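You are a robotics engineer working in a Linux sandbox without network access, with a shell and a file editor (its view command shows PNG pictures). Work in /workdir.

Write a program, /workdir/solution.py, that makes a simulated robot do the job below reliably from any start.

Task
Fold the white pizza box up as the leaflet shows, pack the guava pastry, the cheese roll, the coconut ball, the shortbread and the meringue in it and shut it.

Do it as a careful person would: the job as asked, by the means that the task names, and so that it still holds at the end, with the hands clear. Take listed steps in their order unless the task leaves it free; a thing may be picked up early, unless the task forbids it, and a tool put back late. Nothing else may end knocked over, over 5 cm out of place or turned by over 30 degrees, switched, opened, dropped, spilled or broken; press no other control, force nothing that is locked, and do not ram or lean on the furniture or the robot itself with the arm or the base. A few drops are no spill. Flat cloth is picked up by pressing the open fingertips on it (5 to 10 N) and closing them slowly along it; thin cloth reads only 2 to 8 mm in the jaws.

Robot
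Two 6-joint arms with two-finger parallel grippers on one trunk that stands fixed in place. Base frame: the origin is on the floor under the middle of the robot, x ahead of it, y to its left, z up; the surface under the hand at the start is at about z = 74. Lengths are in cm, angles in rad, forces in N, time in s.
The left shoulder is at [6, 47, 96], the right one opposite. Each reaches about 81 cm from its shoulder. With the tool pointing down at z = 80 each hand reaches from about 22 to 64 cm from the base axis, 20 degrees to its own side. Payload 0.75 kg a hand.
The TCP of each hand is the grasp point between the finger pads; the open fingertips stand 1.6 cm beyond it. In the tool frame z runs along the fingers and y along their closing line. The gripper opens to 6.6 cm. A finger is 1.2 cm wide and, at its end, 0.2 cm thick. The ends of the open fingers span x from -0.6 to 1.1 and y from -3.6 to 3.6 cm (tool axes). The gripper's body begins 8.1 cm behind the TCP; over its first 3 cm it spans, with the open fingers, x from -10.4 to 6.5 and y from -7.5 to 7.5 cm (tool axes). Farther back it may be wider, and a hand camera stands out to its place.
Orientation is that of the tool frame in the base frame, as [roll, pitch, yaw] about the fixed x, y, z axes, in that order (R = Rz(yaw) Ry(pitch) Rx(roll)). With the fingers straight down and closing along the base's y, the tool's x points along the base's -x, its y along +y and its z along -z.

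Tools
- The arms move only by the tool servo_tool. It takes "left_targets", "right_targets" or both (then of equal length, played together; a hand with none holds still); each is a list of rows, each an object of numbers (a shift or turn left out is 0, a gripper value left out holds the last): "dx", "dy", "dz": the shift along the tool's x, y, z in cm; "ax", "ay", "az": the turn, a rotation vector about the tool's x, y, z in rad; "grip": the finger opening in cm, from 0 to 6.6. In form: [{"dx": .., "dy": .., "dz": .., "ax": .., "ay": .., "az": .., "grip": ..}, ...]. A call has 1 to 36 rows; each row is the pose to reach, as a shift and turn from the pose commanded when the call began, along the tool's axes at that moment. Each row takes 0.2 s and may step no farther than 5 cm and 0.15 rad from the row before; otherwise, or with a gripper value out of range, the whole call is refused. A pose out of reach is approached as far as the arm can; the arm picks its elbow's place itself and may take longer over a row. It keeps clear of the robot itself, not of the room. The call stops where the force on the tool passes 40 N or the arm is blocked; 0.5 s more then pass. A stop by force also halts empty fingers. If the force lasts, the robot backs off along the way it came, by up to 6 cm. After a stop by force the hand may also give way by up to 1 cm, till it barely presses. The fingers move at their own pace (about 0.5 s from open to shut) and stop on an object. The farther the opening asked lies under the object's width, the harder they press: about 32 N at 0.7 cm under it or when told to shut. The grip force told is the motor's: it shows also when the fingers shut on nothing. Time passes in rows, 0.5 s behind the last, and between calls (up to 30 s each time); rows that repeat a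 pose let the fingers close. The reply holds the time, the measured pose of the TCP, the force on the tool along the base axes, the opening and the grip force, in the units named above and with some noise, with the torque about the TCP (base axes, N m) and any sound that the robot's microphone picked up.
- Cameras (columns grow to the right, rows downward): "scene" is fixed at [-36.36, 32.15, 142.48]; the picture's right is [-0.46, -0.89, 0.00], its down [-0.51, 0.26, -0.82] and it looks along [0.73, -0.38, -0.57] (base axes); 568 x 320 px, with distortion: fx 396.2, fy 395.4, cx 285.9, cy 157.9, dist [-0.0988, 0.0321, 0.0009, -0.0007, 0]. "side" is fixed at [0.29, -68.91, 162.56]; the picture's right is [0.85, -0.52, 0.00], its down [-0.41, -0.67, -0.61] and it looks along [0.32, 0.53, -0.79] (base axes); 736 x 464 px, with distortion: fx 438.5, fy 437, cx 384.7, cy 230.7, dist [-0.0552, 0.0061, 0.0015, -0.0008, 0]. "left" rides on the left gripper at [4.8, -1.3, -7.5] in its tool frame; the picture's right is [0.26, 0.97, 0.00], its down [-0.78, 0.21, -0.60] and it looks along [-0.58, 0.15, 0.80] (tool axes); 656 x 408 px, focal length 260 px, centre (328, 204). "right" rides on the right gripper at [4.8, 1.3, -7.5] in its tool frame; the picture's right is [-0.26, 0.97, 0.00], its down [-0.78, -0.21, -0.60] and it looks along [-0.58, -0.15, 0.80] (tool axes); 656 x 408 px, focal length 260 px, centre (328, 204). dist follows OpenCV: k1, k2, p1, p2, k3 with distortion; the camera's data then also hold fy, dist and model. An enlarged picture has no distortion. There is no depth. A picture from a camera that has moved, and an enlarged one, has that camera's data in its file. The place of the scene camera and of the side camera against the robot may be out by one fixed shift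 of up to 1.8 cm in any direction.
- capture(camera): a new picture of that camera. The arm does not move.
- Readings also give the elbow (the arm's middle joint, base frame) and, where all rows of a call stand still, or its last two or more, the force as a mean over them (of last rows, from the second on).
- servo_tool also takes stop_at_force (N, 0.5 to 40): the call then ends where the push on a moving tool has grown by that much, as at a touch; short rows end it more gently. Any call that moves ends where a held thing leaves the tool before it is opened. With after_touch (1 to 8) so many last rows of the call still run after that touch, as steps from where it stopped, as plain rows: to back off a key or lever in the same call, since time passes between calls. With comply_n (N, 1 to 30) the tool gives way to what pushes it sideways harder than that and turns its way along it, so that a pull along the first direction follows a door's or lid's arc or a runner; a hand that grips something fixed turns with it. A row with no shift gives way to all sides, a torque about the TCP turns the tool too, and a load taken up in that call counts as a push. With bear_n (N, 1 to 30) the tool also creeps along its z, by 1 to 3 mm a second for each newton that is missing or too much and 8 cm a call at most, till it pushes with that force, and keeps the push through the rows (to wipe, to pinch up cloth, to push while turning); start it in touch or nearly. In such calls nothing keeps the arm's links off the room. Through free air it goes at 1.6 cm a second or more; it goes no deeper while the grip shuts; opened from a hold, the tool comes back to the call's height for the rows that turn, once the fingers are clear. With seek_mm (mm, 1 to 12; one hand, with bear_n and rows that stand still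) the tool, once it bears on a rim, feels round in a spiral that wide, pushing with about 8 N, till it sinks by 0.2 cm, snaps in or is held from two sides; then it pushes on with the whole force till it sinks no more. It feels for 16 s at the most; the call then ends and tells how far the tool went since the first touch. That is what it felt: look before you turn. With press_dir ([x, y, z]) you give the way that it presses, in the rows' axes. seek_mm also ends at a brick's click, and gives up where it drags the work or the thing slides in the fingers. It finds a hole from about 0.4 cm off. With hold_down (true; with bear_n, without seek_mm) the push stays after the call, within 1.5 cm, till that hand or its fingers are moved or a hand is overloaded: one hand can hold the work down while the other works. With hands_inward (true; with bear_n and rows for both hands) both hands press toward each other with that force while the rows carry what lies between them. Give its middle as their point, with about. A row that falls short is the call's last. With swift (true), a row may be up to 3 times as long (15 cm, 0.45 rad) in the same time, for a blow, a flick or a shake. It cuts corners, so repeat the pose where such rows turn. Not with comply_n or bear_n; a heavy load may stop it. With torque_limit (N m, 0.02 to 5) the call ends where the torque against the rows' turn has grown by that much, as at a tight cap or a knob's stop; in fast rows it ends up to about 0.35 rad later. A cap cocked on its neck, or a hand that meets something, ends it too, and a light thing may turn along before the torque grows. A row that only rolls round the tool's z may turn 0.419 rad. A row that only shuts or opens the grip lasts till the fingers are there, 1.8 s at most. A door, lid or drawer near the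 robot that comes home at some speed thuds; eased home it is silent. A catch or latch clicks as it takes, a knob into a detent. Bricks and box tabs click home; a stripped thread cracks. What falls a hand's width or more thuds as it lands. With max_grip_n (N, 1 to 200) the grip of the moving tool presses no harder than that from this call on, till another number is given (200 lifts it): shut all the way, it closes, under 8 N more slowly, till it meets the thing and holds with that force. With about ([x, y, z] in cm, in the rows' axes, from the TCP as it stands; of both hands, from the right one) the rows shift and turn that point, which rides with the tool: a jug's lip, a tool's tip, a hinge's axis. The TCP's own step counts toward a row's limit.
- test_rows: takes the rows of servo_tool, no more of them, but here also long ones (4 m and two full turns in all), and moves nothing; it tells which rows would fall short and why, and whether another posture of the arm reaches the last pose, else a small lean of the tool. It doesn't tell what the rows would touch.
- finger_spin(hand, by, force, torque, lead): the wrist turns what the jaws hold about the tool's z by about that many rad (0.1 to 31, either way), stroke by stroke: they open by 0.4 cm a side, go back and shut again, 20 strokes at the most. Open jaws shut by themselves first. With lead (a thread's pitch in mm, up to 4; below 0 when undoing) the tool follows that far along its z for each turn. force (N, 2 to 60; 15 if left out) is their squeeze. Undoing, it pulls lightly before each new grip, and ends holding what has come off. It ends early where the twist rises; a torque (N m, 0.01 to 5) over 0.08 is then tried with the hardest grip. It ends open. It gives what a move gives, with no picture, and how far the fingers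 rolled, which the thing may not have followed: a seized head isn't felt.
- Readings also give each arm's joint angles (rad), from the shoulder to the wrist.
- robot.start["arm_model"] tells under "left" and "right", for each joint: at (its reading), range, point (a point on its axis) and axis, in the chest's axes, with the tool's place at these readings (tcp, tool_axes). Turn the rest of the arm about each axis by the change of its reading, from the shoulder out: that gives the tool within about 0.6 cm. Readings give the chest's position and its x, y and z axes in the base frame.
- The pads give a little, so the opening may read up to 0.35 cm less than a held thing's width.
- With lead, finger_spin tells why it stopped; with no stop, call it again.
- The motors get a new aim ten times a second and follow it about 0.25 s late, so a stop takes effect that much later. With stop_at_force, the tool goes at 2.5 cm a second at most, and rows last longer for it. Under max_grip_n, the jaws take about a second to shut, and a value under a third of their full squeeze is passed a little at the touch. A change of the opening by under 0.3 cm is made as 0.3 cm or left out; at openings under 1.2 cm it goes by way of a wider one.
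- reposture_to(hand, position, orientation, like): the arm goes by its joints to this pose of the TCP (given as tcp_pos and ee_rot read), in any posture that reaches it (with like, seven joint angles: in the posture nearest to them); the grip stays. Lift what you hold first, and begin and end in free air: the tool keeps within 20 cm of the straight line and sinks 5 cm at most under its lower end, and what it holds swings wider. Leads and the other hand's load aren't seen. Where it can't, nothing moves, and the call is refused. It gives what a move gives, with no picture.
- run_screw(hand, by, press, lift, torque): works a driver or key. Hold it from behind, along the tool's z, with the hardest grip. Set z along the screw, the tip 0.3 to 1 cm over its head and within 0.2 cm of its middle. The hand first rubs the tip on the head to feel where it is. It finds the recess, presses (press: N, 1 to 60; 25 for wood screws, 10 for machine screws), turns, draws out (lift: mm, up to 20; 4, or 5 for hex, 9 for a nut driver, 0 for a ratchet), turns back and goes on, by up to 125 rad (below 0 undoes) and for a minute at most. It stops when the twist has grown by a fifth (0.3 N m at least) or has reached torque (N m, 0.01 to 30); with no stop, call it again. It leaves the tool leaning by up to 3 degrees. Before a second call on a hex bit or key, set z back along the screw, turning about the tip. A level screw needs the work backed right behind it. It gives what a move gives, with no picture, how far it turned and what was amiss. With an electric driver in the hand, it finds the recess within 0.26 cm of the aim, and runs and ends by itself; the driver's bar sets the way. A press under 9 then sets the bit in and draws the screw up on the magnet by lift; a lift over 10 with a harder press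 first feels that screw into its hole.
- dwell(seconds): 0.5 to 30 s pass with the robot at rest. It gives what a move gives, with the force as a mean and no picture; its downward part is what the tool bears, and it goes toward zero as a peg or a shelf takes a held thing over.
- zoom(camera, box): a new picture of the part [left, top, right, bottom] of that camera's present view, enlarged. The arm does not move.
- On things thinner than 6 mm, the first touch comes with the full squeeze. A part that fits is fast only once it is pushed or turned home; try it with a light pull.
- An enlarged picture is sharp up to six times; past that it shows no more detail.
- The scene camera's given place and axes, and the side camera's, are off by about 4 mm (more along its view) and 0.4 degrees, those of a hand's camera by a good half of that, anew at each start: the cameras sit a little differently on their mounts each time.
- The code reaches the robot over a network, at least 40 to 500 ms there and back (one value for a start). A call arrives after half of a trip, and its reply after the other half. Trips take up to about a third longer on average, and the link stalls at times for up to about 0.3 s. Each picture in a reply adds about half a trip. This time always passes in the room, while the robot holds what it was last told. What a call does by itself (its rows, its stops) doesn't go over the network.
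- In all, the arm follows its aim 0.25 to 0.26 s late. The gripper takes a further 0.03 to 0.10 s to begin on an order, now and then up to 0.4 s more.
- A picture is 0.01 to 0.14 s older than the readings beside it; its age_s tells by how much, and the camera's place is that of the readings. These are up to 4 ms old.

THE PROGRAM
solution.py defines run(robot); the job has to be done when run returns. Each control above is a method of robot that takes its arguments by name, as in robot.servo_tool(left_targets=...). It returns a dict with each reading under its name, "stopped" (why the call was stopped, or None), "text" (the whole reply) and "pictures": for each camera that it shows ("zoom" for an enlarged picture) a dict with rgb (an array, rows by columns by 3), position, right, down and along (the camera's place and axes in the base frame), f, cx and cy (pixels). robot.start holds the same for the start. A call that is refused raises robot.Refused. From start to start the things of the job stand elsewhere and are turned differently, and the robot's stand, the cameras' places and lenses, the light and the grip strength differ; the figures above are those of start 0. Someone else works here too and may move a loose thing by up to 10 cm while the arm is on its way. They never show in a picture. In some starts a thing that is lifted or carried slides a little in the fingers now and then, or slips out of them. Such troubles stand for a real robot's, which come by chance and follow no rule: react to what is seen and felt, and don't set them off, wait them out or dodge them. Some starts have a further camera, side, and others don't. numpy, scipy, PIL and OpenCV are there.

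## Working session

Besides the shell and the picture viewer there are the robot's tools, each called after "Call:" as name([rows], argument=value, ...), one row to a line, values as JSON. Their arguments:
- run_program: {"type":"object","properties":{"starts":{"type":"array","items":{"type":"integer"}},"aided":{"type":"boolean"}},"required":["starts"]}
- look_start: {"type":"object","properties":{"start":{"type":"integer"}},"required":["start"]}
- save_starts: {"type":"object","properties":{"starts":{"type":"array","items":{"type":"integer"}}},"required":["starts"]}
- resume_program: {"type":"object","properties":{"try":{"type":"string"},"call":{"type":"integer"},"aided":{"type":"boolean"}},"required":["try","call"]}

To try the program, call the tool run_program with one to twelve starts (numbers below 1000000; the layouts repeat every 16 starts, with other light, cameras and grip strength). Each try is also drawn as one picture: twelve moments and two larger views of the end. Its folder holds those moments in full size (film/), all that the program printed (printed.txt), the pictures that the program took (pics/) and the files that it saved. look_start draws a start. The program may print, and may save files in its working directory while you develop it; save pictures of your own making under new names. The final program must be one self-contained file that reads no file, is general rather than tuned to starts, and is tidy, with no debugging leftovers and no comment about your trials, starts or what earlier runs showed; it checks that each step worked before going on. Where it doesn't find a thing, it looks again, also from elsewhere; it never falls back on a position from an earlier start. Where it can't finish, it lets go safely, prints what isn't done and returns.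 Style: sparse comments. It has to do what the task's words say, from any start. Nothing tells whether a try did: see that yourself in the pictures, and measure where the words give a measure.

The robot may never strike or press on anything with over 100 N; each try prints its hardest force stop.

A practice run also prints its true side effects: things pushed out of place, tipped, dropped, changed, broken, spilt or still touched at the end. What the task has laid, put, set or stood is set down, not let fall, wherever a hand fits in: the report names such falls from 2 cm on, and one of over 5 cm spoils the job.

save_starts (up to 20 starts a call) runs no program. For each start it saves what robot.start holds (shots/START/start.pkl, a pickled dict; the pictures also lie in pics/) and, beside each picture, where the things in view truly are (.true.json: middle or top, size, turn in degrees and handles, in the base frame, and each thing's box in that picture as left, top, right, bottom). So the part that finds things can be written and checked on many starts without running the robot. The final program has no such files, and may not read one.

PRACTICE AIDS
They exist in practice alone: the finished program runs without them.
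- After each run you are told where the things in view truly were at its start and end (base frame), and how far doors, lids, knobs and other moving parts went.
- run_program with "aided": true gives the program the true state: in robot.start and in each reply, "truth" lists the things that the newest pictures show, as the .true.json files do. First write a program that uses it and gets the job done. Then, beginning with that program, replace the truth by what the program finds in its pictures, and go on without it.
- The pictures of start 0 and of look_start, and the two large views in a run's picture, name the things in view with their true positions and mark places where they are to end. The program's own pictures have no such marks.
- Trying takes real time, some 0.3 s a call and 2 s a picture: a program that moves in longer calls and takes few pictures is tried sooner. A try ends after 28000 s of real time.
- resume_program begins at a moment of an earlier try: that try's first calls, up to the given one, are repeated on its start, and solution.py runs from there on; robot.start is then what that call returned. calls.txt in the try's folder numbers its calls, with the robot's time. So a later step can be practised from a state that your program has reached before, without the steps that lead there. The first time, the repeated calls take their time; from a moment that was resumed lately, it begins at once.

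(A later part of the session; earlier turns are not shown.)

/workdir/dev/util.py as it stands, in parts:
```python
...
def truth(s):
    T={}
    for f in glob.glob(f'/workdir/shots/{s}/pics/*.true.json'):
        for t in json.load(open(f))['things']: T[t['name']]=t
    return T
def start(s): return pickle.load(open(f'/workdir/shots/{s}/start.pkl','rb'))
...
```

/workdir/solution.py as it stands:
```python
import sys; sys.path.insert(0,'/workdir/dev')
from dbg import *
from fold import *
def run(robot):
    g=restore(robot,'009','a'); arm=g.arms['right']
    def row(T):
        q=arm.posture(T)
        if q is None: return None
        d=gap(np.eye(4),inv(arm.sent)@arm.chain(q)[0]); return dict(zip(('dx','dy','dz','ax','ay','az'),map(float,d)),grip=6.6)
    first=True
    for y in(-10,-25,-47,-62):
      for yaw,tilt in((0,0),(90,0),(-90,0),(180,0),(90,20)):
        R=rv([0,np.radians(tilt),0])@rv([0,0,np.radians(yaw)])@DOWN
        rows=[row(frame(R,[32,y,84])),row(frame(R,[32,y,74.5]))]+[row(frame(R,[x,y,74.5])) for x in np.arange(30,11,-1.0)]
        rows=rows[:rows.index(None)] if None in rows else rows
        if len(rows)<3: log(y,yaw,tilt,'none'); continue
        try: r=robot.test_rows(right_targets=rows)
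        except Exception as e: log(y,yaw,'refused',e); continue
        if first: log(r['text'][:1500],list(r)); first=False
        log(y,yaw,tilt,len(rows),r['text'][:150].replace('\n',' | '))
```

```bash
cd /workdir; cat dev/sim.py; cat runs/026_start11/solution.py; cat exp/ear.py; cat exp/roll2.py; cat dev/last.sh; cat dev/util.py
```

```text
"""Local stand-in built from my own measurements; for designing motions only."""
import mujoco, pickle, copy
from arm import *
from util import truth as layout_truth
def fmt(v): return ' '.join(f'{x:.6g}' for x in np.ravel(v))
def quat(R): q=Rot.from_matrix(R).as_quat(); return fmt(np.r_[q[3],q[:3]])
FING=[(x,y,z) for z,xs,ys in((1.6,(-.21,.8),(0,.2)),(-3.4,(-1.96,1.79),(.47,2.4)),(-5,(-2.4,2.1),(.62,3.0)),(-8,(-2.4,2.0),(.9,3.0))) for x in xs for y in ys]
class Refused(Exception): pass
class Sim:
    Refused=Refused
    def __init__(s,start=11,box=(39.5,-35,0),rest={},k=.8,mu=.62,mut=.45,muc=.45,kear=None,klid=None,extra=''):
        st=pickle.load(open(f'/workdir/shots/{start}/start.pkl','rb')); s.start=st
        s.arms={a:Arm(a,st) for a in('left','right')}
        meshes=''.join(f'<mesh name="{n}" vertex="{fmt([[x/100,y/100,z/100] for x,y in v[3] for z in(-.14,.14)])}"/>' for n,v in PANELS.items())
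        meshes+=''.join(f'<mesh name="f{g}" vertex="{fmt(np.array(FING)*[1,g,1]/100)}"/>' for g in(1,-1))
        s.k={}
        def panel(n):
            par,pt,way,poly=PANELS[n]; j='<freejoint name="box"/>'
            if par:
                a=np.array(poly); on=a[abs((a-pt)@way)<.12]; ln=np.ptp(on@[way[1],-way[0]])
                s.k[n]=kk=(kear if kear and 'ear' in n else klid if klid and n in('back','lid') else k*ln/18.8)*0.573
                j=f'<joint name="{n}" pos="{fmt([pt[0]/100,pt[1]/100,0])}" axis="{way[1]} {-way[0]} 0" stiffness="{kk}" damping="{kk*.02}" armature="4e-4" frictionloss="{kk*.02}" solreffriction="0.004 1"/>'
            pos=f'pos="{box[0]/100} {box[1]/100} 0.7414" quat="{quat(rv([0,0,np.radians(box[2])]))}"' if not par else ''
            return f'<body name="{n}" {pos}>{j}<geom name="{n}" type="mesh" mesh="{n}" density="1800" friction="{muc}" contype="1" conaffinity="3"/>'+''.join(panel(c) for c in PANELS if PANELS[c][0]==n)+'</body>'
        def armxml(a):
            A=s.arms[a]; x=''
            for i in range(6):
                K=STIFFNESS[i]/100; J=[.3,.8,.6,.1,.3,.02][i]
                x+=f'<body gravcomp="1"><inertial pos="{fmt(A.point[i]/100)}" mass=".05" diaginertia="1e-4 1e-4 1e-4"/><joint name="{a}{i}" pos="{fmt(A.point[i]/100)}" axis="{fmt(A.axis[i])}" ref="{A.at[i]}" armature="{J}" damping="{2*np.sqrt(K*J)*1.2}" frictionloss="{K*A.band[i]*.8}" solreffriction="0.004 1" solimpfriction=".99 .99 .001"/>'
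            c=f'contype="2" conaffinity="7" priority="1" friction="{mu}"'
            x+=f'<body name="{a}hand" gravcomp="1" pos="{fmt(A.home[:3,3]/100)}" quat="{quat(A.home[:3,:3])}"><geom name="{a}palm" type="box" size=".0645 .075 .015" pos="0.0 0 -.096" mass=".3" {c}/><geom name="{a}cam" type="box" size=".015 .022 .015" pos=".055 0 -.085" mass=".01" {c}/><geom name="{a}back" type="box" size=".035 .035 .06" pos="0 0 -.17" mass=".01" {c}/>'
            for g in(1,-1): x+=f'<body name="{a}f{g}" gravcomp="1"><joint name="{a}f{g}" type="slide" axis="0 {g} 0" armature=".5" damping="80" frictionloss=".5"/><geom name="{a}f{g}" type="mesh" mesh="f{g}" mass=".05" {c}/></body>'
            return x+'</body>'*7
        xml=f'''<mujoco><compiler angle="radian"/><option timestep="0.001" gravity="0 0 -1" integrator="implicitfast" cone="elliptic" impratio="10"><flag multiccd="enable"/></option>
<default><geom solref="0.004 1" solimp=".95 .99 .001"/></default><asset>{meshes}</asset><worldbody><geom name="table" type="plane" size="2 2 .1" pos="0 0 .74" priority="2" friction="{mut}" contype="4" conaffinity="3"/>
<geom name="platform" type="box" size=".15 .7 .04" pos="0.01 0 .87" contype="4" conaffinity="3"/>{extra}{panel('base')}{armxml('left')}{armxml('right')}</worldbody>
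<contact>{''.join(f'<exclude body1="{a}f1" body2="{a}f-1"/>' for a in s.arms)}</contact><equality>{''.join(f'<joint joint1="{a}f1" joint2="{a}f-1" solref="0.003 1" solimp=".99 .99 .001"/>' for a in s.arms)}</equality></mujoco>'''
        s.m=m=mujoco.MjModel.from_xml_string(xml); s.d=d=mujoco.MjData(m)
        s.names=[n for n in PANELS if n!='base']; s.qa=np.array([m.joint(n).qposadr[0] for n in s.names])
        s.peak=np.array([np.radians(rest[n]/.6+16.5) if rest.get(n) else np.radians(16.5) for n in s.names])
        d.qpos[s.qa]=[np.radians(rest.get(n,0)) for n in s.names]
        s.J={a:(np.array([m.joint(f'{a}{i}').qposadr[0] for i in range(6)]),np.array([m.joint(f'{a}{i}').dofadr[0] for i in range(6)])) for a in s.arms}
        s.G={a:(np.array([m.joint(f'{a}f{g}').qposadr[0] for g in(1,-1)]),np.array([m.joint(f'{a}f{g}').dofadr[0] for g in(1,-1)])) for a in s.arms}
        s.cmd={}; s.grip={}; s.gcur={}; s.gmax={}; s.gf={}; s.tau={}; s.T={}
        for a,A in s.arms.items():
            d.qpos[s.J[a][0]]=A.q; d.qpos[s.G[a][0]]=.033; s.cmd[a]=A.q.copy(); s.grip[a]=s.gcur[a]=6.6; s.gmax[a]=32; s.T[a]=A.chain(A.q)[0]
        s.n=0; s.frames=[]; s.touch={}; s.locked=False; s.step(100)
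    def put(s,a,q):
        s.d.qpos[s.J[a][0]]=q; s.cmd[a]=q.copy(); s.T[a]=s.arms[a].chain(q)[0]
    def step(s,n,to={}):
        m,d=s.m,s.d; q0={a:s.cmd[a].copy() for a in to}
        for i in range(n//2):
            for a in s.arms:
                if a in to: s.cmd[a]=q0[a]+(to[a]-q0[a])*(2*i+2)/n
                s.tau[a]=d.qfrc_applied[s.J[a][1]]=STIFFNESS/100*(s.cmd[a]-d.qpos[s.J[a][0]])
                s.gcur[a]+=min(.026,max(-.026,s.grip[a]-s.gcur[a]))
                s.gf[a]=f=min(32,max(-s.gmax[a],46*(s.gcur[a]-200*d.qpos[s.G[a][0][0]]))); d.qfrc_applied[s.G[a][1]]=f
            if i%5==0:
                s.peak=np.maximum(s.peak,d.qpos[s.qa])
                if not s.locked: m.qpos_spring[s.qa]=.6*(s.peak-np.radians(16.5))
            mujoco.mj_step(m,d,2)
        for c in s.contacts():
            if any(k in c[0]+c[1] for k in('palm','cam','tback','platform')) or('left' in c[0]+c[1] and 'right' in c[0]+c[1]): s.touch[c[:2]]=max(s.touch.get(c[:2],0),c[2])
        s.frames.append((d.time,d.qpos.copy()))
    def contacts(s,least=.3):
        out={}; f=np.zeros(6)
        for i in range(s.d.ncon):
            c=s.d.contact[i]; mujoco.mj_contactForce(s.m,s.d,i,f); k=(s.m.geom(c.geom1).name,s.m.geom(c.geom2).name); out[k]=out.get(k,0)+f[0]
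        return [(*k,round(v,1)) for k,v in out.items() if v>least]
    def folds(s): return dict(zip(s.names,np.degrees(s.d.qpos[s.qa])))
    def boxframe(s):
        b=s.d.body('base'); return frame(b.xmat.reshape(3,3).copy(),b.xpos*100)@frame(p=[0,0,-.14])
    def wrench(s,a):
        J=s.arms[a].chain(s.d.qpos[s.J[a][0]])[1]*np.array([.01]*3+[1]*3)[:,None]; return -np.linalg.solve(J.T,s.tau[a])
    def reply(s,stopped=None):
        r={'stopped':stopped,'text':stopped or '','clock':s.d.time,'pictures':{}}
        for a,A in s.arms.items():
            q=s.d.qpos[s.J[a][0]]; T=A.chain(q)[0]; w=s.wrench(a)
            r.update({a+'_tcp_pos':T[:3,3],a+'_ee_rot':Rot.from_matrix(T[:3,:3]).as_euler('xyz'),a+'_joint angles':np.insert(q,2,0),a+'_wrist_force':w[:3],a+'_ft_torque':w[3:],a+'_opening':round(200*s.d.qpos[s.G[a][0][0]],2),a+'_grip_force':round(max(0,-s.gf[a]),1)})
        B=s.boxframe(); r['truth']=[{'name':'white pizza box','centre':np.round(B[:3,3]+[0,0,.14],1).tolist(),'yaw':np.degrees(np.arctan2(B[1,0],B[0,0]))+180,'tilt':round(np.degrees(np.arccos(min(1,B[2,2]))))}]
        from dbg import NAMES
        f=s.folds(); r['truth']+=[{'name':'white pizza box '+k,'now':float(f[v])} for k,v in NAMES.items()]
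        return r
    def dwell(s,seconds): s.step(int(seconds*1000)); return s.reply()
    def servo_tool(s,left_targets=None,right_targets=None,max_grip_n=None,**kw):
        s.n+=1; rows={a:r for a,r in(('left',left_targets),('right',right_targets)) if r}; T0={a:s.T[a] for a in rows}
        for a in rows:
            if max_grip_n: s.gmax[a]=min(32,max_grip_n)
            P=[frame()]+[frame(rv([r['ax'],r['ay'],r['az']]),[r['dx'],r['dy'],r['dz']]) for r in rows[a]]
            for p,q in zip(P,P[1:]):
                e=gap(p,q)
                if np.linalg.norm(e[:3])>5 or np.linalg.norm(e[3:])>.15 or len(P)>37: raise Refused(str(e))
        for k in range(len(next(iter(rows.values())))):
            to={}
            for a in rows:
                r=rows[a][k]; s.T[a]=T0[a]@frame(rv([r['ax'],r['ay'],r['az']]),[r['dx'],r['dy'],r['dz']]); to[a]=s.arms[a].invert(s.T[a],s.cmd[a])[0]; s.grip[a]=r['grip']
            s.step(200,to)
            for a in rows:
                J=s.arms[a].chain(s.d.qpos[s.J[a][0]])[1]*np.array([.01]*3+[1]*3)[:,None]
                if np.linalg.norm(np.linalg.solve(J.T,s.tau[a]-(s.m.dof_damping*s.d.qvel)[s.J[a][1]])[:3])>40:
                    for b in rows: s.put(b,s.d.qpos[s.J[b][0]].copy())
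                    s.step(400); return s.reply('force limit')
        s.step(400); return s.reply()
    def film(s,times,views=((0,0),),name='/workdir/v.png',centre=(0,8,5),scale=11,size=260,cols=6):
        d=mujoco.MjData(s.m); tiles=[]; ts=np.array([f[0] for f in s.frames]); B0=None
        for t in times:
            d.qpos[:]=s.frames[abs(ts-t).argmin()][1]; mujoco.mj_kinematics(s.m,d); b=d.body('base')
            if B0 is None: B0=frame(rv([0,0,np.arctan2(b.xmat[3],b.xmat[0])]),[*(b.xpos[:2]*100),74])
            for az,el in views:
                im=np.full((size,size,3),255,np.uint8); R=rv([0,0,np.radians(az)])@rv([0,np.radians(el),0]); ex,ey=R[:,1]*-1,-R[:,2]
                px=lambda P:(np.c_[(P-centre)@ex,(P-centre)@ey]*scale*8+size*4).astype(np.int32)
                if el==0: cv2.line(im,(0,int(size/2+centre[2]*scale)),(size,int(size/2+centre[2]*scale)),(0,160,160))
                def body(n,P,col):
                    b=d.body(n); cv2.polylines(im,[cv2.convexHull(px(apply(inv(B0)@frame(b.xmat.reshape(3,3),b.xpos*100),P)))],True,col,1,cv2.LINE_AA,3)
                for n,v in PANELS.items(): body(n,[[x,y,z] for x,y in v[3] for z in(-.14,.14)],(200,120,0) if 'ear' in n else (170,170,170) if 'side' in n else (0,150,0) if 'wing' in n else (0,0,0))
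                for a,col in(('right',(220,0,0)),('left',(0,0,220))):
                    for g in(1,-1): body(f'{a}f{g}',np.array(FING)*[1,g,1],col)
                    body(a+'hand',[[x,y,z] for x in(-6.45,6.45) for y in(-7.5,7.5) for z in(-11.1,-8.1)],col)
                cv2.putText(im,f'{t:.1f}',(3,12),0,.4,(0,0,0)); im[-1]=im[:,-1]=0; tiles.append(im)
        while len(tiles)%cols: tiles.append(tiles[0]*0+255)
        cv2.imwrite(name,np.vstack([np.hstack(tiles[i:i+cols]) for i in range(0,len(tiles),cols)])[...,::-1])
def local(cls,**kw):
    import dbg
    dbg.LOG=__import__('sys').stdout; dbg.save=lambda g:None
    s=Sim(**kw); s.start=dict(s.start,**s.reply()); g=cls(s)
    from rig import BOX,FOLD,FOLDS
    def look(*a,**k):
        B=s.boxframe(); g.x[BOX]=[B[0,3],B[1,3],np.arctan2(B[1,0],B[0,0])]; f=s.folds(); g.x[FOLD]=[f[n] for n in FOLDS]; g.seen=(None,None); return True
    g.look=look; look(); return s,g
import sys; sys.path.insert(0,'/workdir/dev')
from dbg import *
from fold import *
def est(g):
    b=tbox(g.reply.get('truth',[])); f=g.seen[1]
    log('   look',f and (f['count'],round(f['share'],2),round(f['surprise'])),g.x[BOX][:2],round(np.degrees(g.x[BOX][2]),1),{k:round(v,1) for k,v in g.folds.items() if abs(v)>3})
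def stroke(g,name):
    c,u,L=FLAPS[name]; S=Stance(g.box(),c,u); arm=g.arms['right']; th=g.folds[name]
    if th<27:
        d=WIDE-span(L,th,0,0)
        if th<5:
            g.move('right',[S(d-.9,-5,WIDE,lift=1.2),S(d-.9,-5,WIDE,lift=.35),S(d-.9,-5,WIDE,lift=.3,down=2,share=2),S(d+.5,-5,WIDE,lift=.3,down=2,inward=2,share=2),S(d+.6,-2.6,WIDE,down=20,inward=3,share=1)],1.5); d+=.6; a0=-2.6
        else:
            d-=.5; a0=-1
            g.move('right',[S(d,a0,WIDE,lift=1),S(d,a0,WIDE,lift=.1),S(d,a0,WIDE,down=20,inward=3)],1.5)
        state(g,'press'); rec(g); w=6.4 if th<5 else 6.0
        g.move('right',[S(d,a0,w,down=20,inward=3,grip=w-1.2)],max_grip_n=13); state(g,'close'); rec(g)
        w=arm.opening; d0=w-span(L,th,0,0); tip=apply(inv(S.box),arm.pose()[:3,3])@S.way
        ok=g.move('right',[S(d+a/40,a,w-a/100,down=23,inward=6,grip=w-1.2) for a in (2,6,10,15,20)],0.5,0.09); state(g,'tilt'); rec(g); top=20
        if ok and g.reply['right_grip_force']>4:
            w=arm.opening; top=42
            ok=g.move('right',[S(d+a/40,a,w-(a-20)/40,down=23,inward=6,grip=w-1.4) for a in (24,30,36,42)],0.5,0.11,max_grip_n=8); state(g,'tilt'); rec(g)
        d+=top/40; guess=0.6*(th+1.4*top-16.5); w=arm.opening
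        back=[S(d,top*.5,WIDE,lift=.3)]
    else:
        d=min(4.3,WIDE-0.45-span(L,th,0,0)); goal=min(165,108+13*d); tilt=lambda t:np.clip((t-55)*.8,0,45)
        g.move('right',[S(d,0,WIDE,lift=3),S(d,0,WIDE,lift=.1),S(d,0,WIDE,down=20,inward=3)],1.5); state(g,'press'); rec(g)
        ts=np.linspace(th,goal,int((goal-th)/7)+2)
        path=[S(d,tilt(t),min(WIDE,span(L,t,d,tilt(t))),down=24,inward=6) for t in ts]
        g.move('right',path,1,0.12,max_grip_n=200); state(g,f'sweep {d:.1f} {goal:.0f}'); rec(g); guess=.6*(goal-16.5); w=arm.opening
        back=[S(d,tilt(t),min(WIDE,span(L,t,d,tilt(t))+.3),down=5) for t in np.linspace(goal,guess-10,4)[1:]]
    g.x[BOX][:2]+=(S.box[:3,:3]@S.way*-(0.6*(th<5)+(th<27)*0.8))[:2]
    g.move('right',back+[S(d,0,WIDE,lift=1),S(d,0,WIDE,lift=7)],2.5,.12); state(g,'up'); rec(g)
    g.expect(name,max(th,guess),12); g.loosen(1,0.03); g.look('right'); est(g)
def run(robot):
    g=restore(robot,'009','a'); t0=time.time(); arm=g.arms['right']
    for name in('side+','side-'):
        c,u,L=FLAPS[name]; log('---',name)
        g.move('right',[(frame(p=[0,0,3])@arm.pose(),6.6)]); g.travel('right',*Stance(g.box(),c,u)(1.5,0,6.6,lift=7)[:2]); g.loosen(1,0.03); g.look('right'); est(g); save(g)
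        for k in range(5):
            if g.folds[name]>80: break
            stroke(g,name); save(g)
    log(time.time()-t0)
import sys; sys.path[:0]=['/workdir/dev']
import dbg,sim,time
from dbg import *
from fold import *
def trial(show=False,name='fear+',rho=3.6,xa=10.0,way=((40,6.6),(20,6.0),(0,5.2),(-20,4.2),(-32,3.2),(-36,2.4)),tilt=5,down=20,side=77,flip=0,**kw):
    s,g=sim.local(Rig,rest={'side+':side,'side-':side},**kw); s.step(300); g.look()
    sx=1 if name[-1]=='+' else -1; sy=1 if name[0]=='f' else -1
    def S(psi,w,**k):
        u=np.array([sx*np.sin(np.radians(psi)),sy*np.cos(np.radians(psi))])
        return Stance(B,np.array([sx*xa,sy*(9.32-rho)]),u,yaw=-np.radians(psi)*sx*sy+flip*np.pi)(0,tilt,w,**k)
    B=g.box(); q=g.arms['right'].posture(S(*way[0],lift=7)[0]); s.put('right',q); g.arms['right'].read(s.reply()); g.arms['right'].settle()
    g.move('right',[S(*way[0],lift=.1),S(*way[0],down=down)],1.5); T0=s.d.time
    if show:
        for p in way: g.move('right',[S(*p,down=down)],1,.1); state(g,str(p)); print('     ',[c for c in s.contacts(.7) if 'table' not in c[:2]])
    else: g.move('right',[S(*p,down=down) for p in way],1,.1)
    T1=s.d.time; top=s.folds()[name]
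    g.move('right',[S(*way[-2],down=down),S(-10,5.5,down=down),S(-10,5.5,lift=1),S(-10,5.5,lift=7)],2,.13)
    if show: state(g,'end'); s.film(np.linspace(T0,T1,8),views=((0,90),),centre=(sx*10,sy*8,0),scale=18,size=300,cols=4)
    f=s.folds(); return round(top),round(f[name]),round(f['side'+name[-1]]),g.reply['stopped'],s.touch
if __name__=='__main__': print(trial(True))
import sys; sys.path[:0]=['/workdir/dev']
import dbg,sim,time
from dbg import *
from fold import *
def rollpose(B,al,fold,t,over,down,X=0,gapw=0,back=0,inward=0,squeeze=0):
    F=panel_frames({'front':al,'top':fold/2,'inner':fold/2})
    R=rv([-np.radians(t),0,0]); a=R@[0,1,0]; b=R@UP
    E=apply(F['inner'],[X,19.72,-.14]); C=apply(F['top'],[[X,14.45,-.14],[X,15.14,-.14]])
    bt=max(min(E@b,(C@b).min())-over, (1.0-E[2])/b[2]+E@b-.0) if t<20 else min(E@b,(C@b).min())-over
    ai=E@a+FLARE*(E@b-bt); ao=(C@a-FLARE*(C@b-bt)).max()
    w=min(6.6,ao-ai+gapw); force=B[:3,:3]@(-down*UP-[0,inward,0])
    return B@frame(R@DOWN,np.array([X,0,0])+a*(ai+ao)/2+b*(bt+back)),max(0,w-squeeze),np.r_[force,0,0,0]
def trial(show=False,over=1.3,down=4,t0=55,side=77,ear=68,err=(0,0,0),t1=200,inward=2,squeeze=0.,a0=150,a1=225,**kw):
    s,g=sim.local(Rig,rest={'side+':side,'side-':side,'fear+':ear,'fear-':ear,'bear+':ear,'bear-':ear,'front':45,'top':44,'inner':44},**kw)
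    s.step(500); g.look(); f=g.folds; B=g.box()@frame(p=err); al0=f['front']; fo0=f['top']+f['inner']
    q=g.arms['right'].posture(rollpose(B,al0,fo0,t0,over,0,back=4,gapw=1.2)[0]); s.put('right',q); g.arms['right'].read(s.reply()); g.arms['right'].settle()
    T0=s.d.time
    g.move('right',[rollpose(B,al0,fo0,t0,over,0,gapw=1.2)],1)
    for u in np.linspace(0,1,9)[1:] if show else [1]:
        path=[]
        for v in (np.linspace(u-.125,u,4)[1:] if show else np.linspace(0,1,25)[1:]):
            tot=al0+fo0+v*(270-al0-fo0); al=np.interp(tot,[a0,a1],[al0,90]); t=np.interp(tot,[t1,262],[t0,0])
            path.append(rollpose(B,al,tot-al,t,over,down*min(1,v*4),gapw=max(0,1.2-v*4),squeeze=squeeze*(v>.3)+.3*(v>.95),inward=inward*(.1<v<.7)))
        g.move('right',path,2,.14)
        if show: state(g,f'{u:.2f}'); print('     ',[c for c in s.contacts(1) if 'table' not in c[:2]])
    if show: s.film(np.linspace(T0,s.d.time,12),centre=(0,10,5),scale=15,size=300,cols=4)
    f=s.folds(); return [round(f[n]) for n in('front','top','inner','side+','side-','fear+','fear-')],g.reply['stopped'],s.touch
if __name__=='__main__': print(trial(True))
cd /workdir; d=$(ls -d runs/* | tail -1); echo $d; date +%T; grep -v '^True\|^mount' $d/log.txt | cut -c1-${1:-260}
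import json,glob,pickle
import numpy as np, cv2
from PIL import Image
def project(pic,P):
    d=np.asarray(P,float)-np.asarray(pic['position'])
    z=d@np.asarray(pic['along']); z=np.where(z>1e-3,z,1e-3)
    x=d@np.asarray(pic['right'])/z; y=d@np.asarray(pic['down'])/z
    if pic.get('dist') is not None:
        k1,k2,p1,p2,k3=pic['dist']; r=np.minimum(x*x+y*y,2.5); g=1+k1*r+k2*r*r+k3*r**3
        x,y=x*g+2*p1*x*y+p2*(r+2*x*x), y*g+p1*(r+2*y*y)+2*p2*x*y
    return np.stack([pic['cx']+pic['f']*x,pic['cy']+pic.get('fy',pic['f'])*y],-1)
def truth(s):
    T={}
    for f in glob.glob(f'/workdir/shots/{s}/pics/*.true.json'):
        for t in json.load(open(f))['things']: T[t['name']]=t
    return T
def start(s): return pickle.load(open(f'/workdir/shots/{s}/start.pkl','rb'))
def loadpic(base):
    p=json.load(open(base+'.json')); p={k:(np.array(v) if isinstance(v,list) else v) for k,v in p.items()}
    p['rgb']=np.array(Image.open(base+'.png').convert('RGB')); return p
def boxpose(T):
    b=T['white pizza box']; 
    return np.array(b['centre'][:2]),np.radians(b['yaw']-180)
def rectify(pic,c,th,xr,yr,res,z=74.3,off=-0.5):
    # picture: columns = -Y (box), rows = -X (box)
    X,Y=np.meshgrid(np.arange(xr[1],xr[0],-res),np.arange(yr[1],yr[0],-res),indexing='ij')
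    P=np.stack([c[0]+X*np.cos(th)-Y*np.sin(th),c[1]+X*np.sin(th)+Y*np.cos(th),X*0+z],-1)
    uv=(project(pic,P)+off).astype(np.float32)
    return cv2.remap(pic['rgb'],uv[...,0],uv[...,1],cv2.INTER_CUBIC)
```

View /workdir/start0/pics/000_side.png

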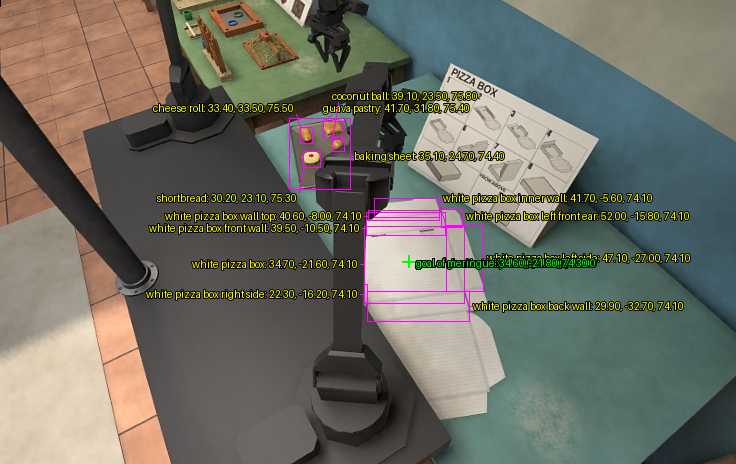

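```bash
cd /workdir; ls runs; ls runs/026_start11 runs/026_start11/film; cat runs/026_start11/log.txt | cut -c1-220; cat shots/11/pics/*side.true.json | head -c 6000
```

```text
002_start2
003_start6
004_start14
005_start11
005_start4
006_start1
007_start11
008_start11
009_start11
010_start11
011_start11
012_start11
013_start11
014_start11
015_start11
016_start11
017_start11
018_start11
019_start11
020_start11
021_start11
022_start11
023_start11
024_start11
025_start11
026_start11
027_start11
runs/026_start11:
calls.txt
ck_16.pkl
ck_17.pkl
ck_18.pkl
ck_19.pkl
ck_20.pkl
ck_21.pkl
ck_22.pkl
ck_23.pkl
ck_24.pkl
ck_25.pkl
ck_26.pkl
ck_27.pkl
ck_28.pkl
ck_29.pkl
ck_30.pkl
ck_31.pkl
ck_32.pkl
ck_33.pkl
ck_34.pkl
ck_35.pkl
ck_36.pkl
ck_37.pkl
ck_38.pkl
ck_39.pkl
ck_40.pkl
ck_41.pkl
ck_44.pkl
ck_45.pkl
ck_46.pkl
ck_47.pkl
ck_48.pkl
ck_49.pkl
ck_50.pkl
ck_51.pkl
ck_52.pkl
ck_53.pkl
ck_54.pkl
ck_55.pkl
ck_56.pkl
ck_57.pkl
ck_58.pkl
ck_59.pkl
ck_60.pkl
ck_61.pkl
ck_62.pkl
ck_63.pkl
ck_64.pkl
ck_65.pkl
ck_66.pkl
ck_67.pkl
ck_68.pkl
ck_69.pkl
data.pkl
film
film.png
log.txt
pics
printed.txt
solution.py

runs/026_start11/film:
00_24s.png
01_30s.png
02_38s.png
03_46s.png
04_51s.png
05_58s.png
06_73s.png
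07_80s.png
08_86s.png
09_91s.png
10_97s.png
11_100s.png
--- side+
   look (106, np.float64(0.94), 0) [ 41.21 -25.96] -11.5 {}
press     #17 t30 tips [ 9.26 -0.13  0.23] [15.85 -0.15 -0.02] err [ 0.5 -0.1 -0. ] F [15.  5. 21.] w 6.59 0.1 box (41.9, -26.4, -12, 74.1, 0) {} 
close     #18 t31 tips [ 9.03 -0.17  0.24] [15.39 -0.18 -0.01] err [ 0.2 -0.2 -0. ] F [ 8.  3. 14.] w 6.37 12.3 box (41.5, -26.4, -12, 74.1, 0) {'side+': 0.3, 'bear+': 0.3} 
tilt      #19 t33 tips [ 7.95 -0.12  0.4 ] [13.8  -0.19  2.08] err [0. 0. 0.] F [-5. -4.  2.] w 6.08 0.1 box (40.2, -26.0, -12, 74.1, 0) {'side+': 4.5, 'bear+': 0.3} ['stopped in row 6 (right hand): the force on the tool
up        #20 t35 tips [10.08 -0.36  7.02] [16.67 -0.36  7.03] err [ 0.4 -0.4 -0.3] F [ 0.  1. -4.] w 6.59 0.1 box (40.2, -26.0, -12, 74.1, 0) {'side+': 4.5, 'bear+': 0.3} 
   look (100, np.float64(0.93), 0) [ 39.39 -25.58] -11.5 {'side+': np.float64(4.5)}
press     #22 t38 tips [ 9.73 -0.34  0.23] [16.16 -0.39  0.02] err [ 0.9 -0.4  0. ] F [12.  4. 23.] w 6.44 0.1 box (40.1, -26.0, -12, 74.1, 0) {'side+': 4.5, 'bear+': 0.3} 
close     #23 t39 tips [ 9.67 -0.37  0.24] [15.72 -0.41  0.07] err [ 0.8 -0.4  0. ] F [11.  4. 12.] w 6.05 11.5 box (40.0, -26.0, -12, 74.1, 0) {'side+': 5.3, 'bear+': 0.3} 
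tilt      #24 t41 tips [ 8.54 -0.42  0.26] [13.48 -0.45  2.06] err [ 0.  -0.4 -0.2] F [ 8.  0. 18.] w 5.26 6.7 box (38.2, -25.7, -11, 74.1, 0) {'side+': 29.6, 'bear+': 0.3, 'front': 0.4} 
tilt      #25 t43 tips [ 8.04 -0.42  0.34] [11.68 -0.52  3.62] err [ 0.5 -0.5 -0. ] F [ 9.  1. 21.] w 4.9 6.3 box (37.8, -25.3, -13, 74.1, 0) {'side+': 53.6, 'bear+': 0.3, 'front': 0.4, 'side-': 0.3} 
up        #26 t46 tips [ 9.41 -0.45  7.15] [16.   -0.43  7.16] err [ 0.3 -0.4 -0.1] F [-1.  0. -4.] w 6.59 0.1 box (37.0, -25.5, -11, 74.1, 0) {'side+': 23.1, 'bear+': 0.3, 'front': 0.4} 
   look (95, np.float64(0.92), 4) [ 36.18 -25.06] -11.0 {'side+': np.float64(22.6)}
press     #28 t48 tips [ 9.77 -0.31  0.22] [16.29 -0.29  0.14] err [ 0.3 -0.3 -0. ] F [ 4. -1. 23.] w 6.52 0.1 box (37.0, -25.5, -11, 74.1, 0) {'side+': 23.1, 'bear+': 0.3, 'front': 0.4, 'side-': 0.3} 
close     #29 t49 tips [ 9.74 -0.33  0.22] [15.43 -0.3   0.15] err [ 0.2 -0.3 -0. ] F [ 5.  2. 15.] w 5.69 11.6 box (37.0, -25.5, -11, 74.1, 0) {'side+': 23.7, 'bear+': 0.3, 'front': 0.4, 'side-': 0.3} 
tilt      #30 t51 tips [ 9.22 -0.33  0.28] [13.76 -0.36  1.9 ] err [ 0.  -0.3 -0.2] F [ 8.  4. 15.] w 4.82 5.6 box (36.0, -25.3, -11, 74.1, 0) {'side+': 49.4, 'bear+': 0.3, 'front': 0.3, 'side-': 0.3} 
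tilt      #31 t53 tips [ 8.64 -0.39  0.34] [11.82 -0.45  3.2 ] err [ 0.4 -0.4 -0.1] F [ 7.  1. 18.] w 4.28 6.4 box (35.5, -25.0, -13, 74.1, 0) {'side+': 76.3, 'bear+': 0.3, 'front': 0.3, 'side-': 0.3} 
up        #32 t56 tips [ 9.52 -0.33  7.13] [16.07 -0.31  7.15] err [ 0.4 -0.3 -0.1] F [-1.  1. -3.] w 6.55 0.0 box (35.0, -25.1, -11, 74.1, 0) {'side+': 36.2, 'bear+': 0.3} 
   look (118, np.float64(0.88), 2) [ 34.15 -24.75] -11.0 {'side+': np.float64(37.3)}
press     #34 t58 tips [ 9.01 -0.29  0.21] [15.52 -0.31  0.25] err [ 0.3 -0.3 -0. ] F [ 7.  2. 25.] w 6.52 0.1 box (35.0, -25.1, -11, 74.1, 0) {'side+': 36.2, 'bear+': 0.3, 'side-': 0.3} 
sweep 2.5 140 #35 t62 tips [ 8.93 -0.32  0.31] [ 9.95 -0.31  1.33] err [ 0.3 -0.3 -0.2] F [ 8.  2. 19.] w 1.44 0.1 box (34.8, -25.1, -11, 74.1, 0) {'side+': 132.5, 'fear+': -1.3, 'bear+': -1.2, 'front': 0.3, 'side-': 0.3
up        #36 t66 tips [ 9.03 -0.43  7.29] [15.62 -0.4   7.35] err [ 0.4 -0.4  0. ] F [-0.  0. -5.] w 6.59 0.0 box (34.3, -25.0, -11, 74.1, 0) {'side+': 69.0, 'bear+': -1.2, 'fear+': -1.2, 'front': 0.3, 'side-': 0.3} 
   look (104, np.float64(0.9), 1) [ 33.41 -24.55] -11.1 {'side+': np.float64(68.5)}
press     #38 t69 tips [ 7.14 -0.38  0.22] [13.69 -0.39  0.25] err [ 0.3 -0.4 -0. ] F [ 4. -0. 24.] w 6.55 0.0 box (34.3, -25.0, -11, 74.1, 0) {'side+': 69.0, 'bear+': -1.2, 'fear+': -1.2, 'front': 0.3, 'side-': 0.3} 
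sweep 4.3 164 #39 t73 tips [ 7.58 -0.35  0.72] [ 8.73 -0.36  1.92] err [ 0.9 -0.4  0.5] F [ 9.  0. 25.] w 1.66 10.6 box (34.2, -25.0, -11, 74.1, 0) {'side+': 143.9, 'fear+': -14.3, 'bear+': -14.4, 'front': 0.4, 'side-': 
up        #40 t76 tips [ 7.28 -0.33  7.29] [13.87 -0.29  7.35] err [ 0.4 -0.3  0. ] F [ 0.  0. -4.] w 6.59 0.0 box (34.0, -24.8, -11, 74.1, 0) {'side+': 77.0, 'bear+': -1.3, 'fear+': -1.1, 'front': 0.3, 'side-': 0.3} 
   look (131, np.float64(0.92), 1) [ 33.1  -24.53] -11.0 {'side+': np.float64(76.6)}
--- side-
   look (130, np.float64(0.98), 1) [ 33.18 -24.65] -10.8 {'side+': np.float64(76.6)}
press     #45 t81 tips [-15.16   0.     7.35] [-8.58 -0.04  7.52] err [0. 0. 0.] F [ 2.  5. -2.] w 6.59 0.1 box (34.0, -24.8, -11, 74.1, 0) {'side-': 0.3, 'fear-': 0.4, 'bear-': 0.3, 'front': 0.3, 'side+': 77.0} ['right 
close     #46 t82 tips [-15.05  -0.03   7.38] [-8.86 -0.09  7.51] err [0. 0. 0.] F [ 1.  3. -3.] w 6.19 0.1 box (34.0, -24.8, -11, 74.1, 0) {'side-': 0.3, 'fear-': 0.4, 'bear-': 0.3, 'front': 0.3, 'side+': 77.0} ['right 
tilt      #47 t83 tips [-14.54  -0.18   7.18] [-9.36 -0.21  7.32] err [0. 0. 0.] F [-1.  2. -0.] w 5.18 0.0 box (34.0, -24.8, -11, 74.1, 0) {'side-': 0.3, 'bear-': 0.3, 'fear-': 0.4, 'front': 0.3, 'side+': 77.0} ['right 
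up        #48 t84 tips [-16.14  -0.61   4.97] [-10.06  -0.61   4.68] err [0. 0. 0.] F [-2. -5.  2.] w 6.08 0.0 box (34.0, -24.8, -11, 74.1, 0) {'side-': 0.3, 'bear-': 0.3, 'fear-': 0.4, 'front': 0.3, 'side+': 77.0} ['rig
   look (118, np.float64(0.98), 3) [ 33.21 -24.69] -10.6 {'side+': np.float64(76.6)}
press     #50 t86 tips [-14.81  -0.55   4.97] [-8.26 -0.56  4.69] err [0. 0. 0.] F [-1. -5.  2.] w 6.55 0.1 box (34.0, -24.8, -11, 74.1, 0) {'side-': 0.3, 'bear-': 0.3, 'fear-': 0.4, 'front': 0.3, 'side+': 77.0} ['right 
close     #51 t87 tips [-14.68  -0.46   4.99] [-8.52 -0.49  4.7 ] err [0. 0. 0.] F [-2. -4.  2.] w 6.16 0.1 box (34.0, -24.8, -11, 74.1, 0) {'side-': 0.3, 'bear-': 0.3, 'fear-': 0.4, 'front': 0.3, 'side+': 77.0} ['right 
tilt      #52 t88 tips [-14.13  -0.48   4.96] [-8.98 -0.49  4.73] err [0. 0. 0.] F [-1. -3.  0.] w 5.15 0.1 box (34.0, -24.8, -11, 74.1, 0) {'side-': 0.3, 'bear-': 0.3, 'fear-': 0.4, 'front': 0.3, 'side+': 77.0} ['right 
up        #53 t89 tips [-15.86  -0.2    2.87] [-9.31 -0.14  2.14] err [0. 0. 0.] F [ 2.  4. -4.] w 6.59 0.2 box (34.0, -24.8, -11, 74.1, 0) {'side-': 0.3, 'bear-': 0.3, 'fear-': 0.4, 'front': 0.3, 'side+': 77.0} ['stoppe
   look (120, np.float64(1.0), 3) [ 33.22 -24.72] -10.7 {'side+': np.float64(76.6)}
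press     #55 t90 tips [-14.51  -0.25   2.88] [-7.97 -0.17  2.15] err [0. 0. 0.] F [ 2.  4. -4.] w 6.59 0.0 box (34.0, -24.8, -11, 74.1, 0) {'side-': 0.3, 'bear-': 0.3, 'fear-': 0.4, 'front': 0.3, 'side+': 77.0} ['right 
close     #56 t90 tips [-14.4   -0.32   2.9 ] [-8.37 -0.27  2.18] err [0. 0. 0.] F [ 1.  3. -3.] w 6.08 0.1 box (34.0, -24.8, -11, 74.1, 0) {'side-': 0.3, 'bear-': 0.3, 'fear-': 0.4, 'front': 0.3, 'side+': 77.0} ['right 
tilt      #57 t91 tips [-13.88  -0.34   2.83] [-8.81 -0.28  2.24] err [0. 0. 0.] F [ 2.  3. -2.] w 5.11 0.0 box (34.0, -24.8, -11, 74.1, 0) {'side-': 0.3, 'bear-': 0.3, 'fear-': 0.4, 'front': 0.3, 'side+': 77.0} ['right 
up        #58 t92 tips [-16.01  -0.41   2.58] [-9.47 -0.33  1.73] err [0. 0. 0.] F [ 2.  2. -5.] w 6.59 0.0 box (34.0, -24.8, -11, 74.1, 0) {'side-': 0.3, 'bear-': 0.3, 'fear-': 0.4, 'front': 0.3, 'side+': 77.0} ["stoppe
   look (119, np.float64(0.99), 3) [ 33.21 -24.75] -10.7 {'side+': np.float64(76.6)}
press     #60 t93 tips [-14.6   -0.4    2.61] [-8.07 -0.31  1.76] err [0. 0. 0.] F [ 1.  3. -5.] w 6.59 0.1 box (34.0, -24.8, -11, 74.1, 0) {'side-': 0.3, 'bear-': 0.3, 'fear-': 0.4, 'front': 0.3, 'side+': 77.0} ['right 
close     #61 t94 tips [-14.33  -0.37   2.57] [-8.3  -0.28  1.8 ] err [0. 0. 0.] F [ 3.  3. -4.] w 6.08 0.1 box (34.0, -24.8, -11, 74.1, 0) {'side-': 0.3, 'bear-': 0.3, 'fear-': 0.4, 'front': 0.3, 'side+': 77.0} ['right 
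tilt      #62 t95 tips [-13.92  -0.39   2.51] [-8.78 -0.33  1.86] err [0. 0. 0.] F [ 2.  2. -3.] w 5.18 0.0 box (34.0, -24.8, -11, 74.1, 0) {'side-': 0.3, 'bear-': 0.3, 'fear-': 0.4, 'front': 0.3, 'side+': 77.0} ['right 
up        #63 t96 tips [-15.99  -0.41   2.41] [-9.45 -0.35  1.57] err [0. 0. 0.] F [ 2.  2. -3.] w 6.59 0.2 box (34.0, -24.8, -11, 74.1, 0) {'side-': 0.3, 'bear-': 0.3, 'fear-': 0.4, 'front': 0.3, 'side+': 77.0} ['right 
   look (121, np.float64(1.0), 3) [ 33.19 -24.75] -10.7 {'side+': np.float64(76.6)}
press     #65 t97 tips [-14.59  -0.44   2.43] [-8.05 -0.38  1.58] err [0. 0. 0.] F [ 1.  2. -3.] w 6.59 0.2 box (34.0, -24.8, -11, 74.1, 0) {'side-': 0.3, 'bear-': 0.3, 'fear-': 0.4, 'front': 0.3, 'side+': 77.0} ['right 
close     #66 t98 tips [-14.33  -0.44   2.38] [-8.22 -0.37  1.61] err [0. 0. 0.] F [ 2.  2. -2.] w 6.16 0.0 box (34.0, -24.8, -11, 74.1, 0) {'side-': 0.3, 'bear-': 0.3, 'fear-': 0.4, 'front': 0.3, 'side+': 77.0} ['right 
tilt      #67 t99 tips [-13.8   -0.41   2.31] [-8.66 -0.36  1.67] err [0. 0. 0.] F [ 2.  2. -2.] w 5.18 0.0 box (34.0, -24.8, -11, 74.1, 0) {'side-': 0.3, 'bear-': 0.3, 'fear-': 0.4, 'front': 0.3, 'side+': 77.0} ['right 
up        #68 t100 tips [-15.96  -0.37   2.15] [-9.43 -0.3   1.29] err [0. 0. 0.] F [ 3.  4. -4.] w 6.59 0.0 box (34.0, -24.8, -11, 74.1, 0) {'side-': 0.3, 'bear-': 0.3, 'fear-': 0.4, 'front': 0.3, 'side+': 77.0} ['right
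   look (121, np.float64(1.0), 3) [ 33.22 -24.72] -10.6 {'side+': np.float64(76.6)}
123.61646914482117
{"time_s": 0.0, "things": [{"name": "white pizza box", "centre": [42.0, -26.5, 74.1], "size": [22.3, 19.3, 0.3], "yaw": 168.0, "tilt": 0, "foot_top_z": [74.0, 74.3], "box": [316, 178, 434, 248]}, {"name": "guava pastry", "centre": [40.4, 18.2, 75.4], "size": [4.8, 4.8, 2.1], "yaw": -109.0, "tilt": 0, "foot_top_z": [74.4, 76.5], "box": [446, 383, 483, 419]}, {"name": "white pizza box inside", "top": [42.0, -26.6, 74.3], "size": [19.6, 15.6], "yaw": 168.0}, {"name": "cheese roll", "centre": [37.8, 10.2, 75.5], "size": [2.9, 6.7, 2.2], "yaw": -109.0, "tilt": 0, "foot_top_z": [74.4, 76.6], "box": [439, 341, 482, 361]}, {"name": "coconut ball", "centre": [48.4, 14.8, 75.8], "size": [3.8, 3.8, 2.9], "yaw": -114.0, "tilt": 0, "foot_top_z": [74.4, 77.3], "box": [393, 380, 419, 407]}, {"name": "shortbread", "centre": [47.8, 5.9, 75.3], "size": [5.2, 5.2, 1.8], "yaw": -114.0, "tilt": 0, "foot_top_z": [74.4, 76.2], "box": [375, 329, 407, 361]}, {"name": "meringue", "centre": [56.3, 11.3, 75.9], "size": [4.2, 4.2, 3.0], "yaw": -112.0, "tilt": 0, "foot_top_z": [74.4, 77.4], "box": [334, 375, 362, 403]}, {"name": "white pizza box right front ear", "centre": [31.2, -11.8, 74.1], "handles": [[32.1, -9.6, 74.1]], "moves": "turns", "axis": [0.98, -0.2, 0.0], "pivot": [30.5, -14.6, 74.1], "now": -0.0, "shut_open": [90.0, 0.0], "box": [435, 238, 460, 263]}, {"name": "white pizza box right side", "centre": [28.7, -23.8, 74.1], "moves": "turns", "axis": [0.2, 0.98, 0.0], "pivot": [31.1, -24.2, 74.1], "now": 0.0, "shut_open": [90.0, 0.0], "box": [420, 177, 457, 240]}, {"name": "white pizza box front wall", "centre": [44.5, -14.6, 74.1], "moves": "turns", "axis": [0.98, -0.2, 0.0], "pivot": [44.0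, -17.0, 74.1], "now": -0.0, "shut_open": [90.0, 0.0], "box": [316, 240, 438, 268]}, {"name": "white pizza box wall top", "centre": [45.0, -12.0, 74.1], "moves": "turns", "axis": [0.98, -0.2, 0.0], "pivot": [44.9, -12.3, 74.1], "now": -0.0, "shut_open": [90.0, 0.0], "box": [318, 259, 436, 270]}, {"name": "white pizza box inner wall", "centre": [45.5, -9.3, 74.1], "handles": [[45.9, -7.8, 74.1]], "moves": "turns", "axis": [0.98, -0.2, 0.0], "pivot": [45.1, -11.6, 74.1], "now": 0.0, "shut_open": [90.0, 0.0], "box": [319, 261, 438, 290]}, {"name": "baking sheet", "centre": [46.7, 10.9, 74.4], "size": [18.0, 28.0, 0.9], "yaw": -113.0, "tilt": 0, "foot_top_z": [74.0, 74.9], "box": [308, 315, 502, 439]}, {"name": "white pizza box right back ear", "centre": [26.3, -35.5, 74.1], "handles": [[26.3, -37.6, 74.1]], "moves": "turns", "axis": [-0.98, 0.2, 0.0], "pivot": [26.8, -32.9, 74.1], "now": 0.0, "shut_open": [90.0, 0.0], "box": [418, 162, 441, 178]}, {"name": "white pizza box back wall", "centre": [39.6, -38.3, 74.1], "moves": "turns", "axis": [-0.98, 0.2, 0.0], "pivot": [40.1, -35.9, 74.1], "now": -0.0, "shut_open": [90.0, 0.0], "box": [317, 164, 420, 183]}, {"name": "white pizza box left front ear", "centre": [57.8, -17.2, 74.1], "handles": [[57.3, -14.8, 74.1]], "moves": "turns", "axis": [0.98, -0.2, 0.0], "pivot": [57.2, -20.1, 74.1], "now": -0.0, "shut_open": [90.0, 0.0], "box": [292, 246, 316, 273]}]}
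```

```bash
cd /workdir; cat dev/lay.py; python - <<'E'
import sys; sys.path.insert(0,'dev')
from util import *
for s in range(16):
    T=truth(s); b=T['white pizza box']; sh=T.get('baking sheet',{})
    oth=[(k,v.get('centre'),v.get('yaw')) for k,v in T.items() if not k.startswith('white pizza') and k not in('guava pastry','cheese roll','coconut ball','shortbread','meringue','baking sheet')]
    print(s,b['centre'][:2],round((b['yaw']%360)-180),'sheet',sh.get('centre',[0,0])[:2],sh.get('yaw'),oth,list(start(s)['pictures']))
E
```

```text
from util import *
import sys
from model import PANELS
im=np.full((4*300,4*400,3),255,np.uint8)
for s in range(16):
    T=truth(s); b=T['white pizza box']; sh=T.get('baking sheet'); lf=T.get('leaflet')
    print(s,'box',b['centre'][:2],round(b['yaw']%360-180),'sheet',sh and (sh['centre'][:2],sh['yaw']),'leaf',lf and (lf['centre'],lf['yaw'],lf['size']),[n for n in T if not n.startswith('white') and n not in('baking sheet','leaflet','guava pastry','cheese roll','coconut ball','shortbread','meringue')])
    o=np.array([s%4*400+190,s//4*300+270])
    px=lambda P:(o+np.c_[-np.array(P)[:,1],-np.array(P)[:,0]]*2.4).astype(np.int32)
    def poly(c,yaw,pts,col):
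        a=np.radians(yaw); R=np.array([[np.cos(a),-np.sin(a)],[np.sin(a),np.cos(a)]])
        cv2.polylines(im,[px(np.array(pts)@R.T+c[:2])],True,col,1,cv2.LINE_AA)
    rect=lambda t:np.array([[1,1],[1,-1],[-1,-1],[-1,1]])*np.array(t['size'][:2])/2
    for n,v in PANELS.items(): poly(b['centre'],b['yaw']-180,v[3],(0,0,0))
    for n,t in T.items():
        if not n.startswith('white') and 'centre' in t and 'size' in t: poly(t['centre'],t['yaw'],rect(t),(200,0,0) if n!='leaflet' else (0,0,200))
    for sy in(47,-47):
        cv2.circle(im,tuple(px([[6,sy]])[0].tolist()),3,(0,150,0),-1); cv2.ellipse(im,tuple(px([[6,sy]])[0].tolist()),(int(58*2.4),)*2,0,180,360,(0,150,0),1)
    cv2.putText(im,str(s),(int(o[0]-180),int(o[1]-240)),0,0.7,(0,0,0),2)
Image.fromarray(im).save('/workdir/v.png')
0 [34.7, -21.6] -23 sheet [35.1, 24.7] 163.0 [] ['scene', 'right', 'left', 'side']
1 [35.5, -13.8] -11 sheet [0, 0] None [] ['scene', 'right', 'left', 'side']
2 [33.9, -20.3] 7 sheet [43.2, 12.2] 67.0 [] ['scene', 'right', 'left', 'side']
3 [34.3, -25.3] 14 sheet [45.4, 16.7] -44.0 [] ['scene', 'right', 'left', 'side']
4 [43.6, -21.5] -24 sheet [39.9, 14.8] -170.0 [] ['scene', 'right', 'left', 'side']
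5 [37.7, -28.2] 10 sheet [39.8, 11.9] -169.0 [] ['scene', 'right', 'left', 'side']
6 [39.6, -26.8] 2 sheet [0, 0] None [] ['scene', 'right', 'left', 'side']
7 [36.3, -27.1] -14 sheet [50.4, 10.8] -134.0 [] ['scene', 'right', 'left', 'side']
8 [43.4, -13.2] 2 sheet [0, 0] None [] ['scene', 'right', 'left', 'side']
9 [30.7, -36.4] 10 sheet [46.0, 11.9] -96.0 [] ['scene', 'right', 'left', 'side']
10 [42.1, -28.5] -12 sheet [0, 0] None [('cage roof', [48.0, 78.0, 78.3], -90.0)] ['scene', 'right', 'left', 'side']
11 [42.0, -26.5] -12 sheet [46.7, 10.9] -113.0 [] ['scene', 'right', 'left', 'side']
12 [36.8, -26.3] -25 sheet [0, 0] None [('cage roof', [48.0, 83.0, 78.3], -90.0)] ['scene', 'right', 'left', 'side']
13 [28.2, -24.5] 8 sheet [37.4, 15.1] 105.0 [('leaflet', [62.2, -31.3, 87.3], -84.0)] ['scene', 'right', 'left', 'side']
14 [37.0, -30.1] 11 sheet [51.4, 2.7] 68.0 [] ['scene', 'right', 'left', 'side']
15 [44.9, -23.0] -7 sheet [53.8, 20.0] -59.0 [] ['scene', 'right', 'left', 'side']
```

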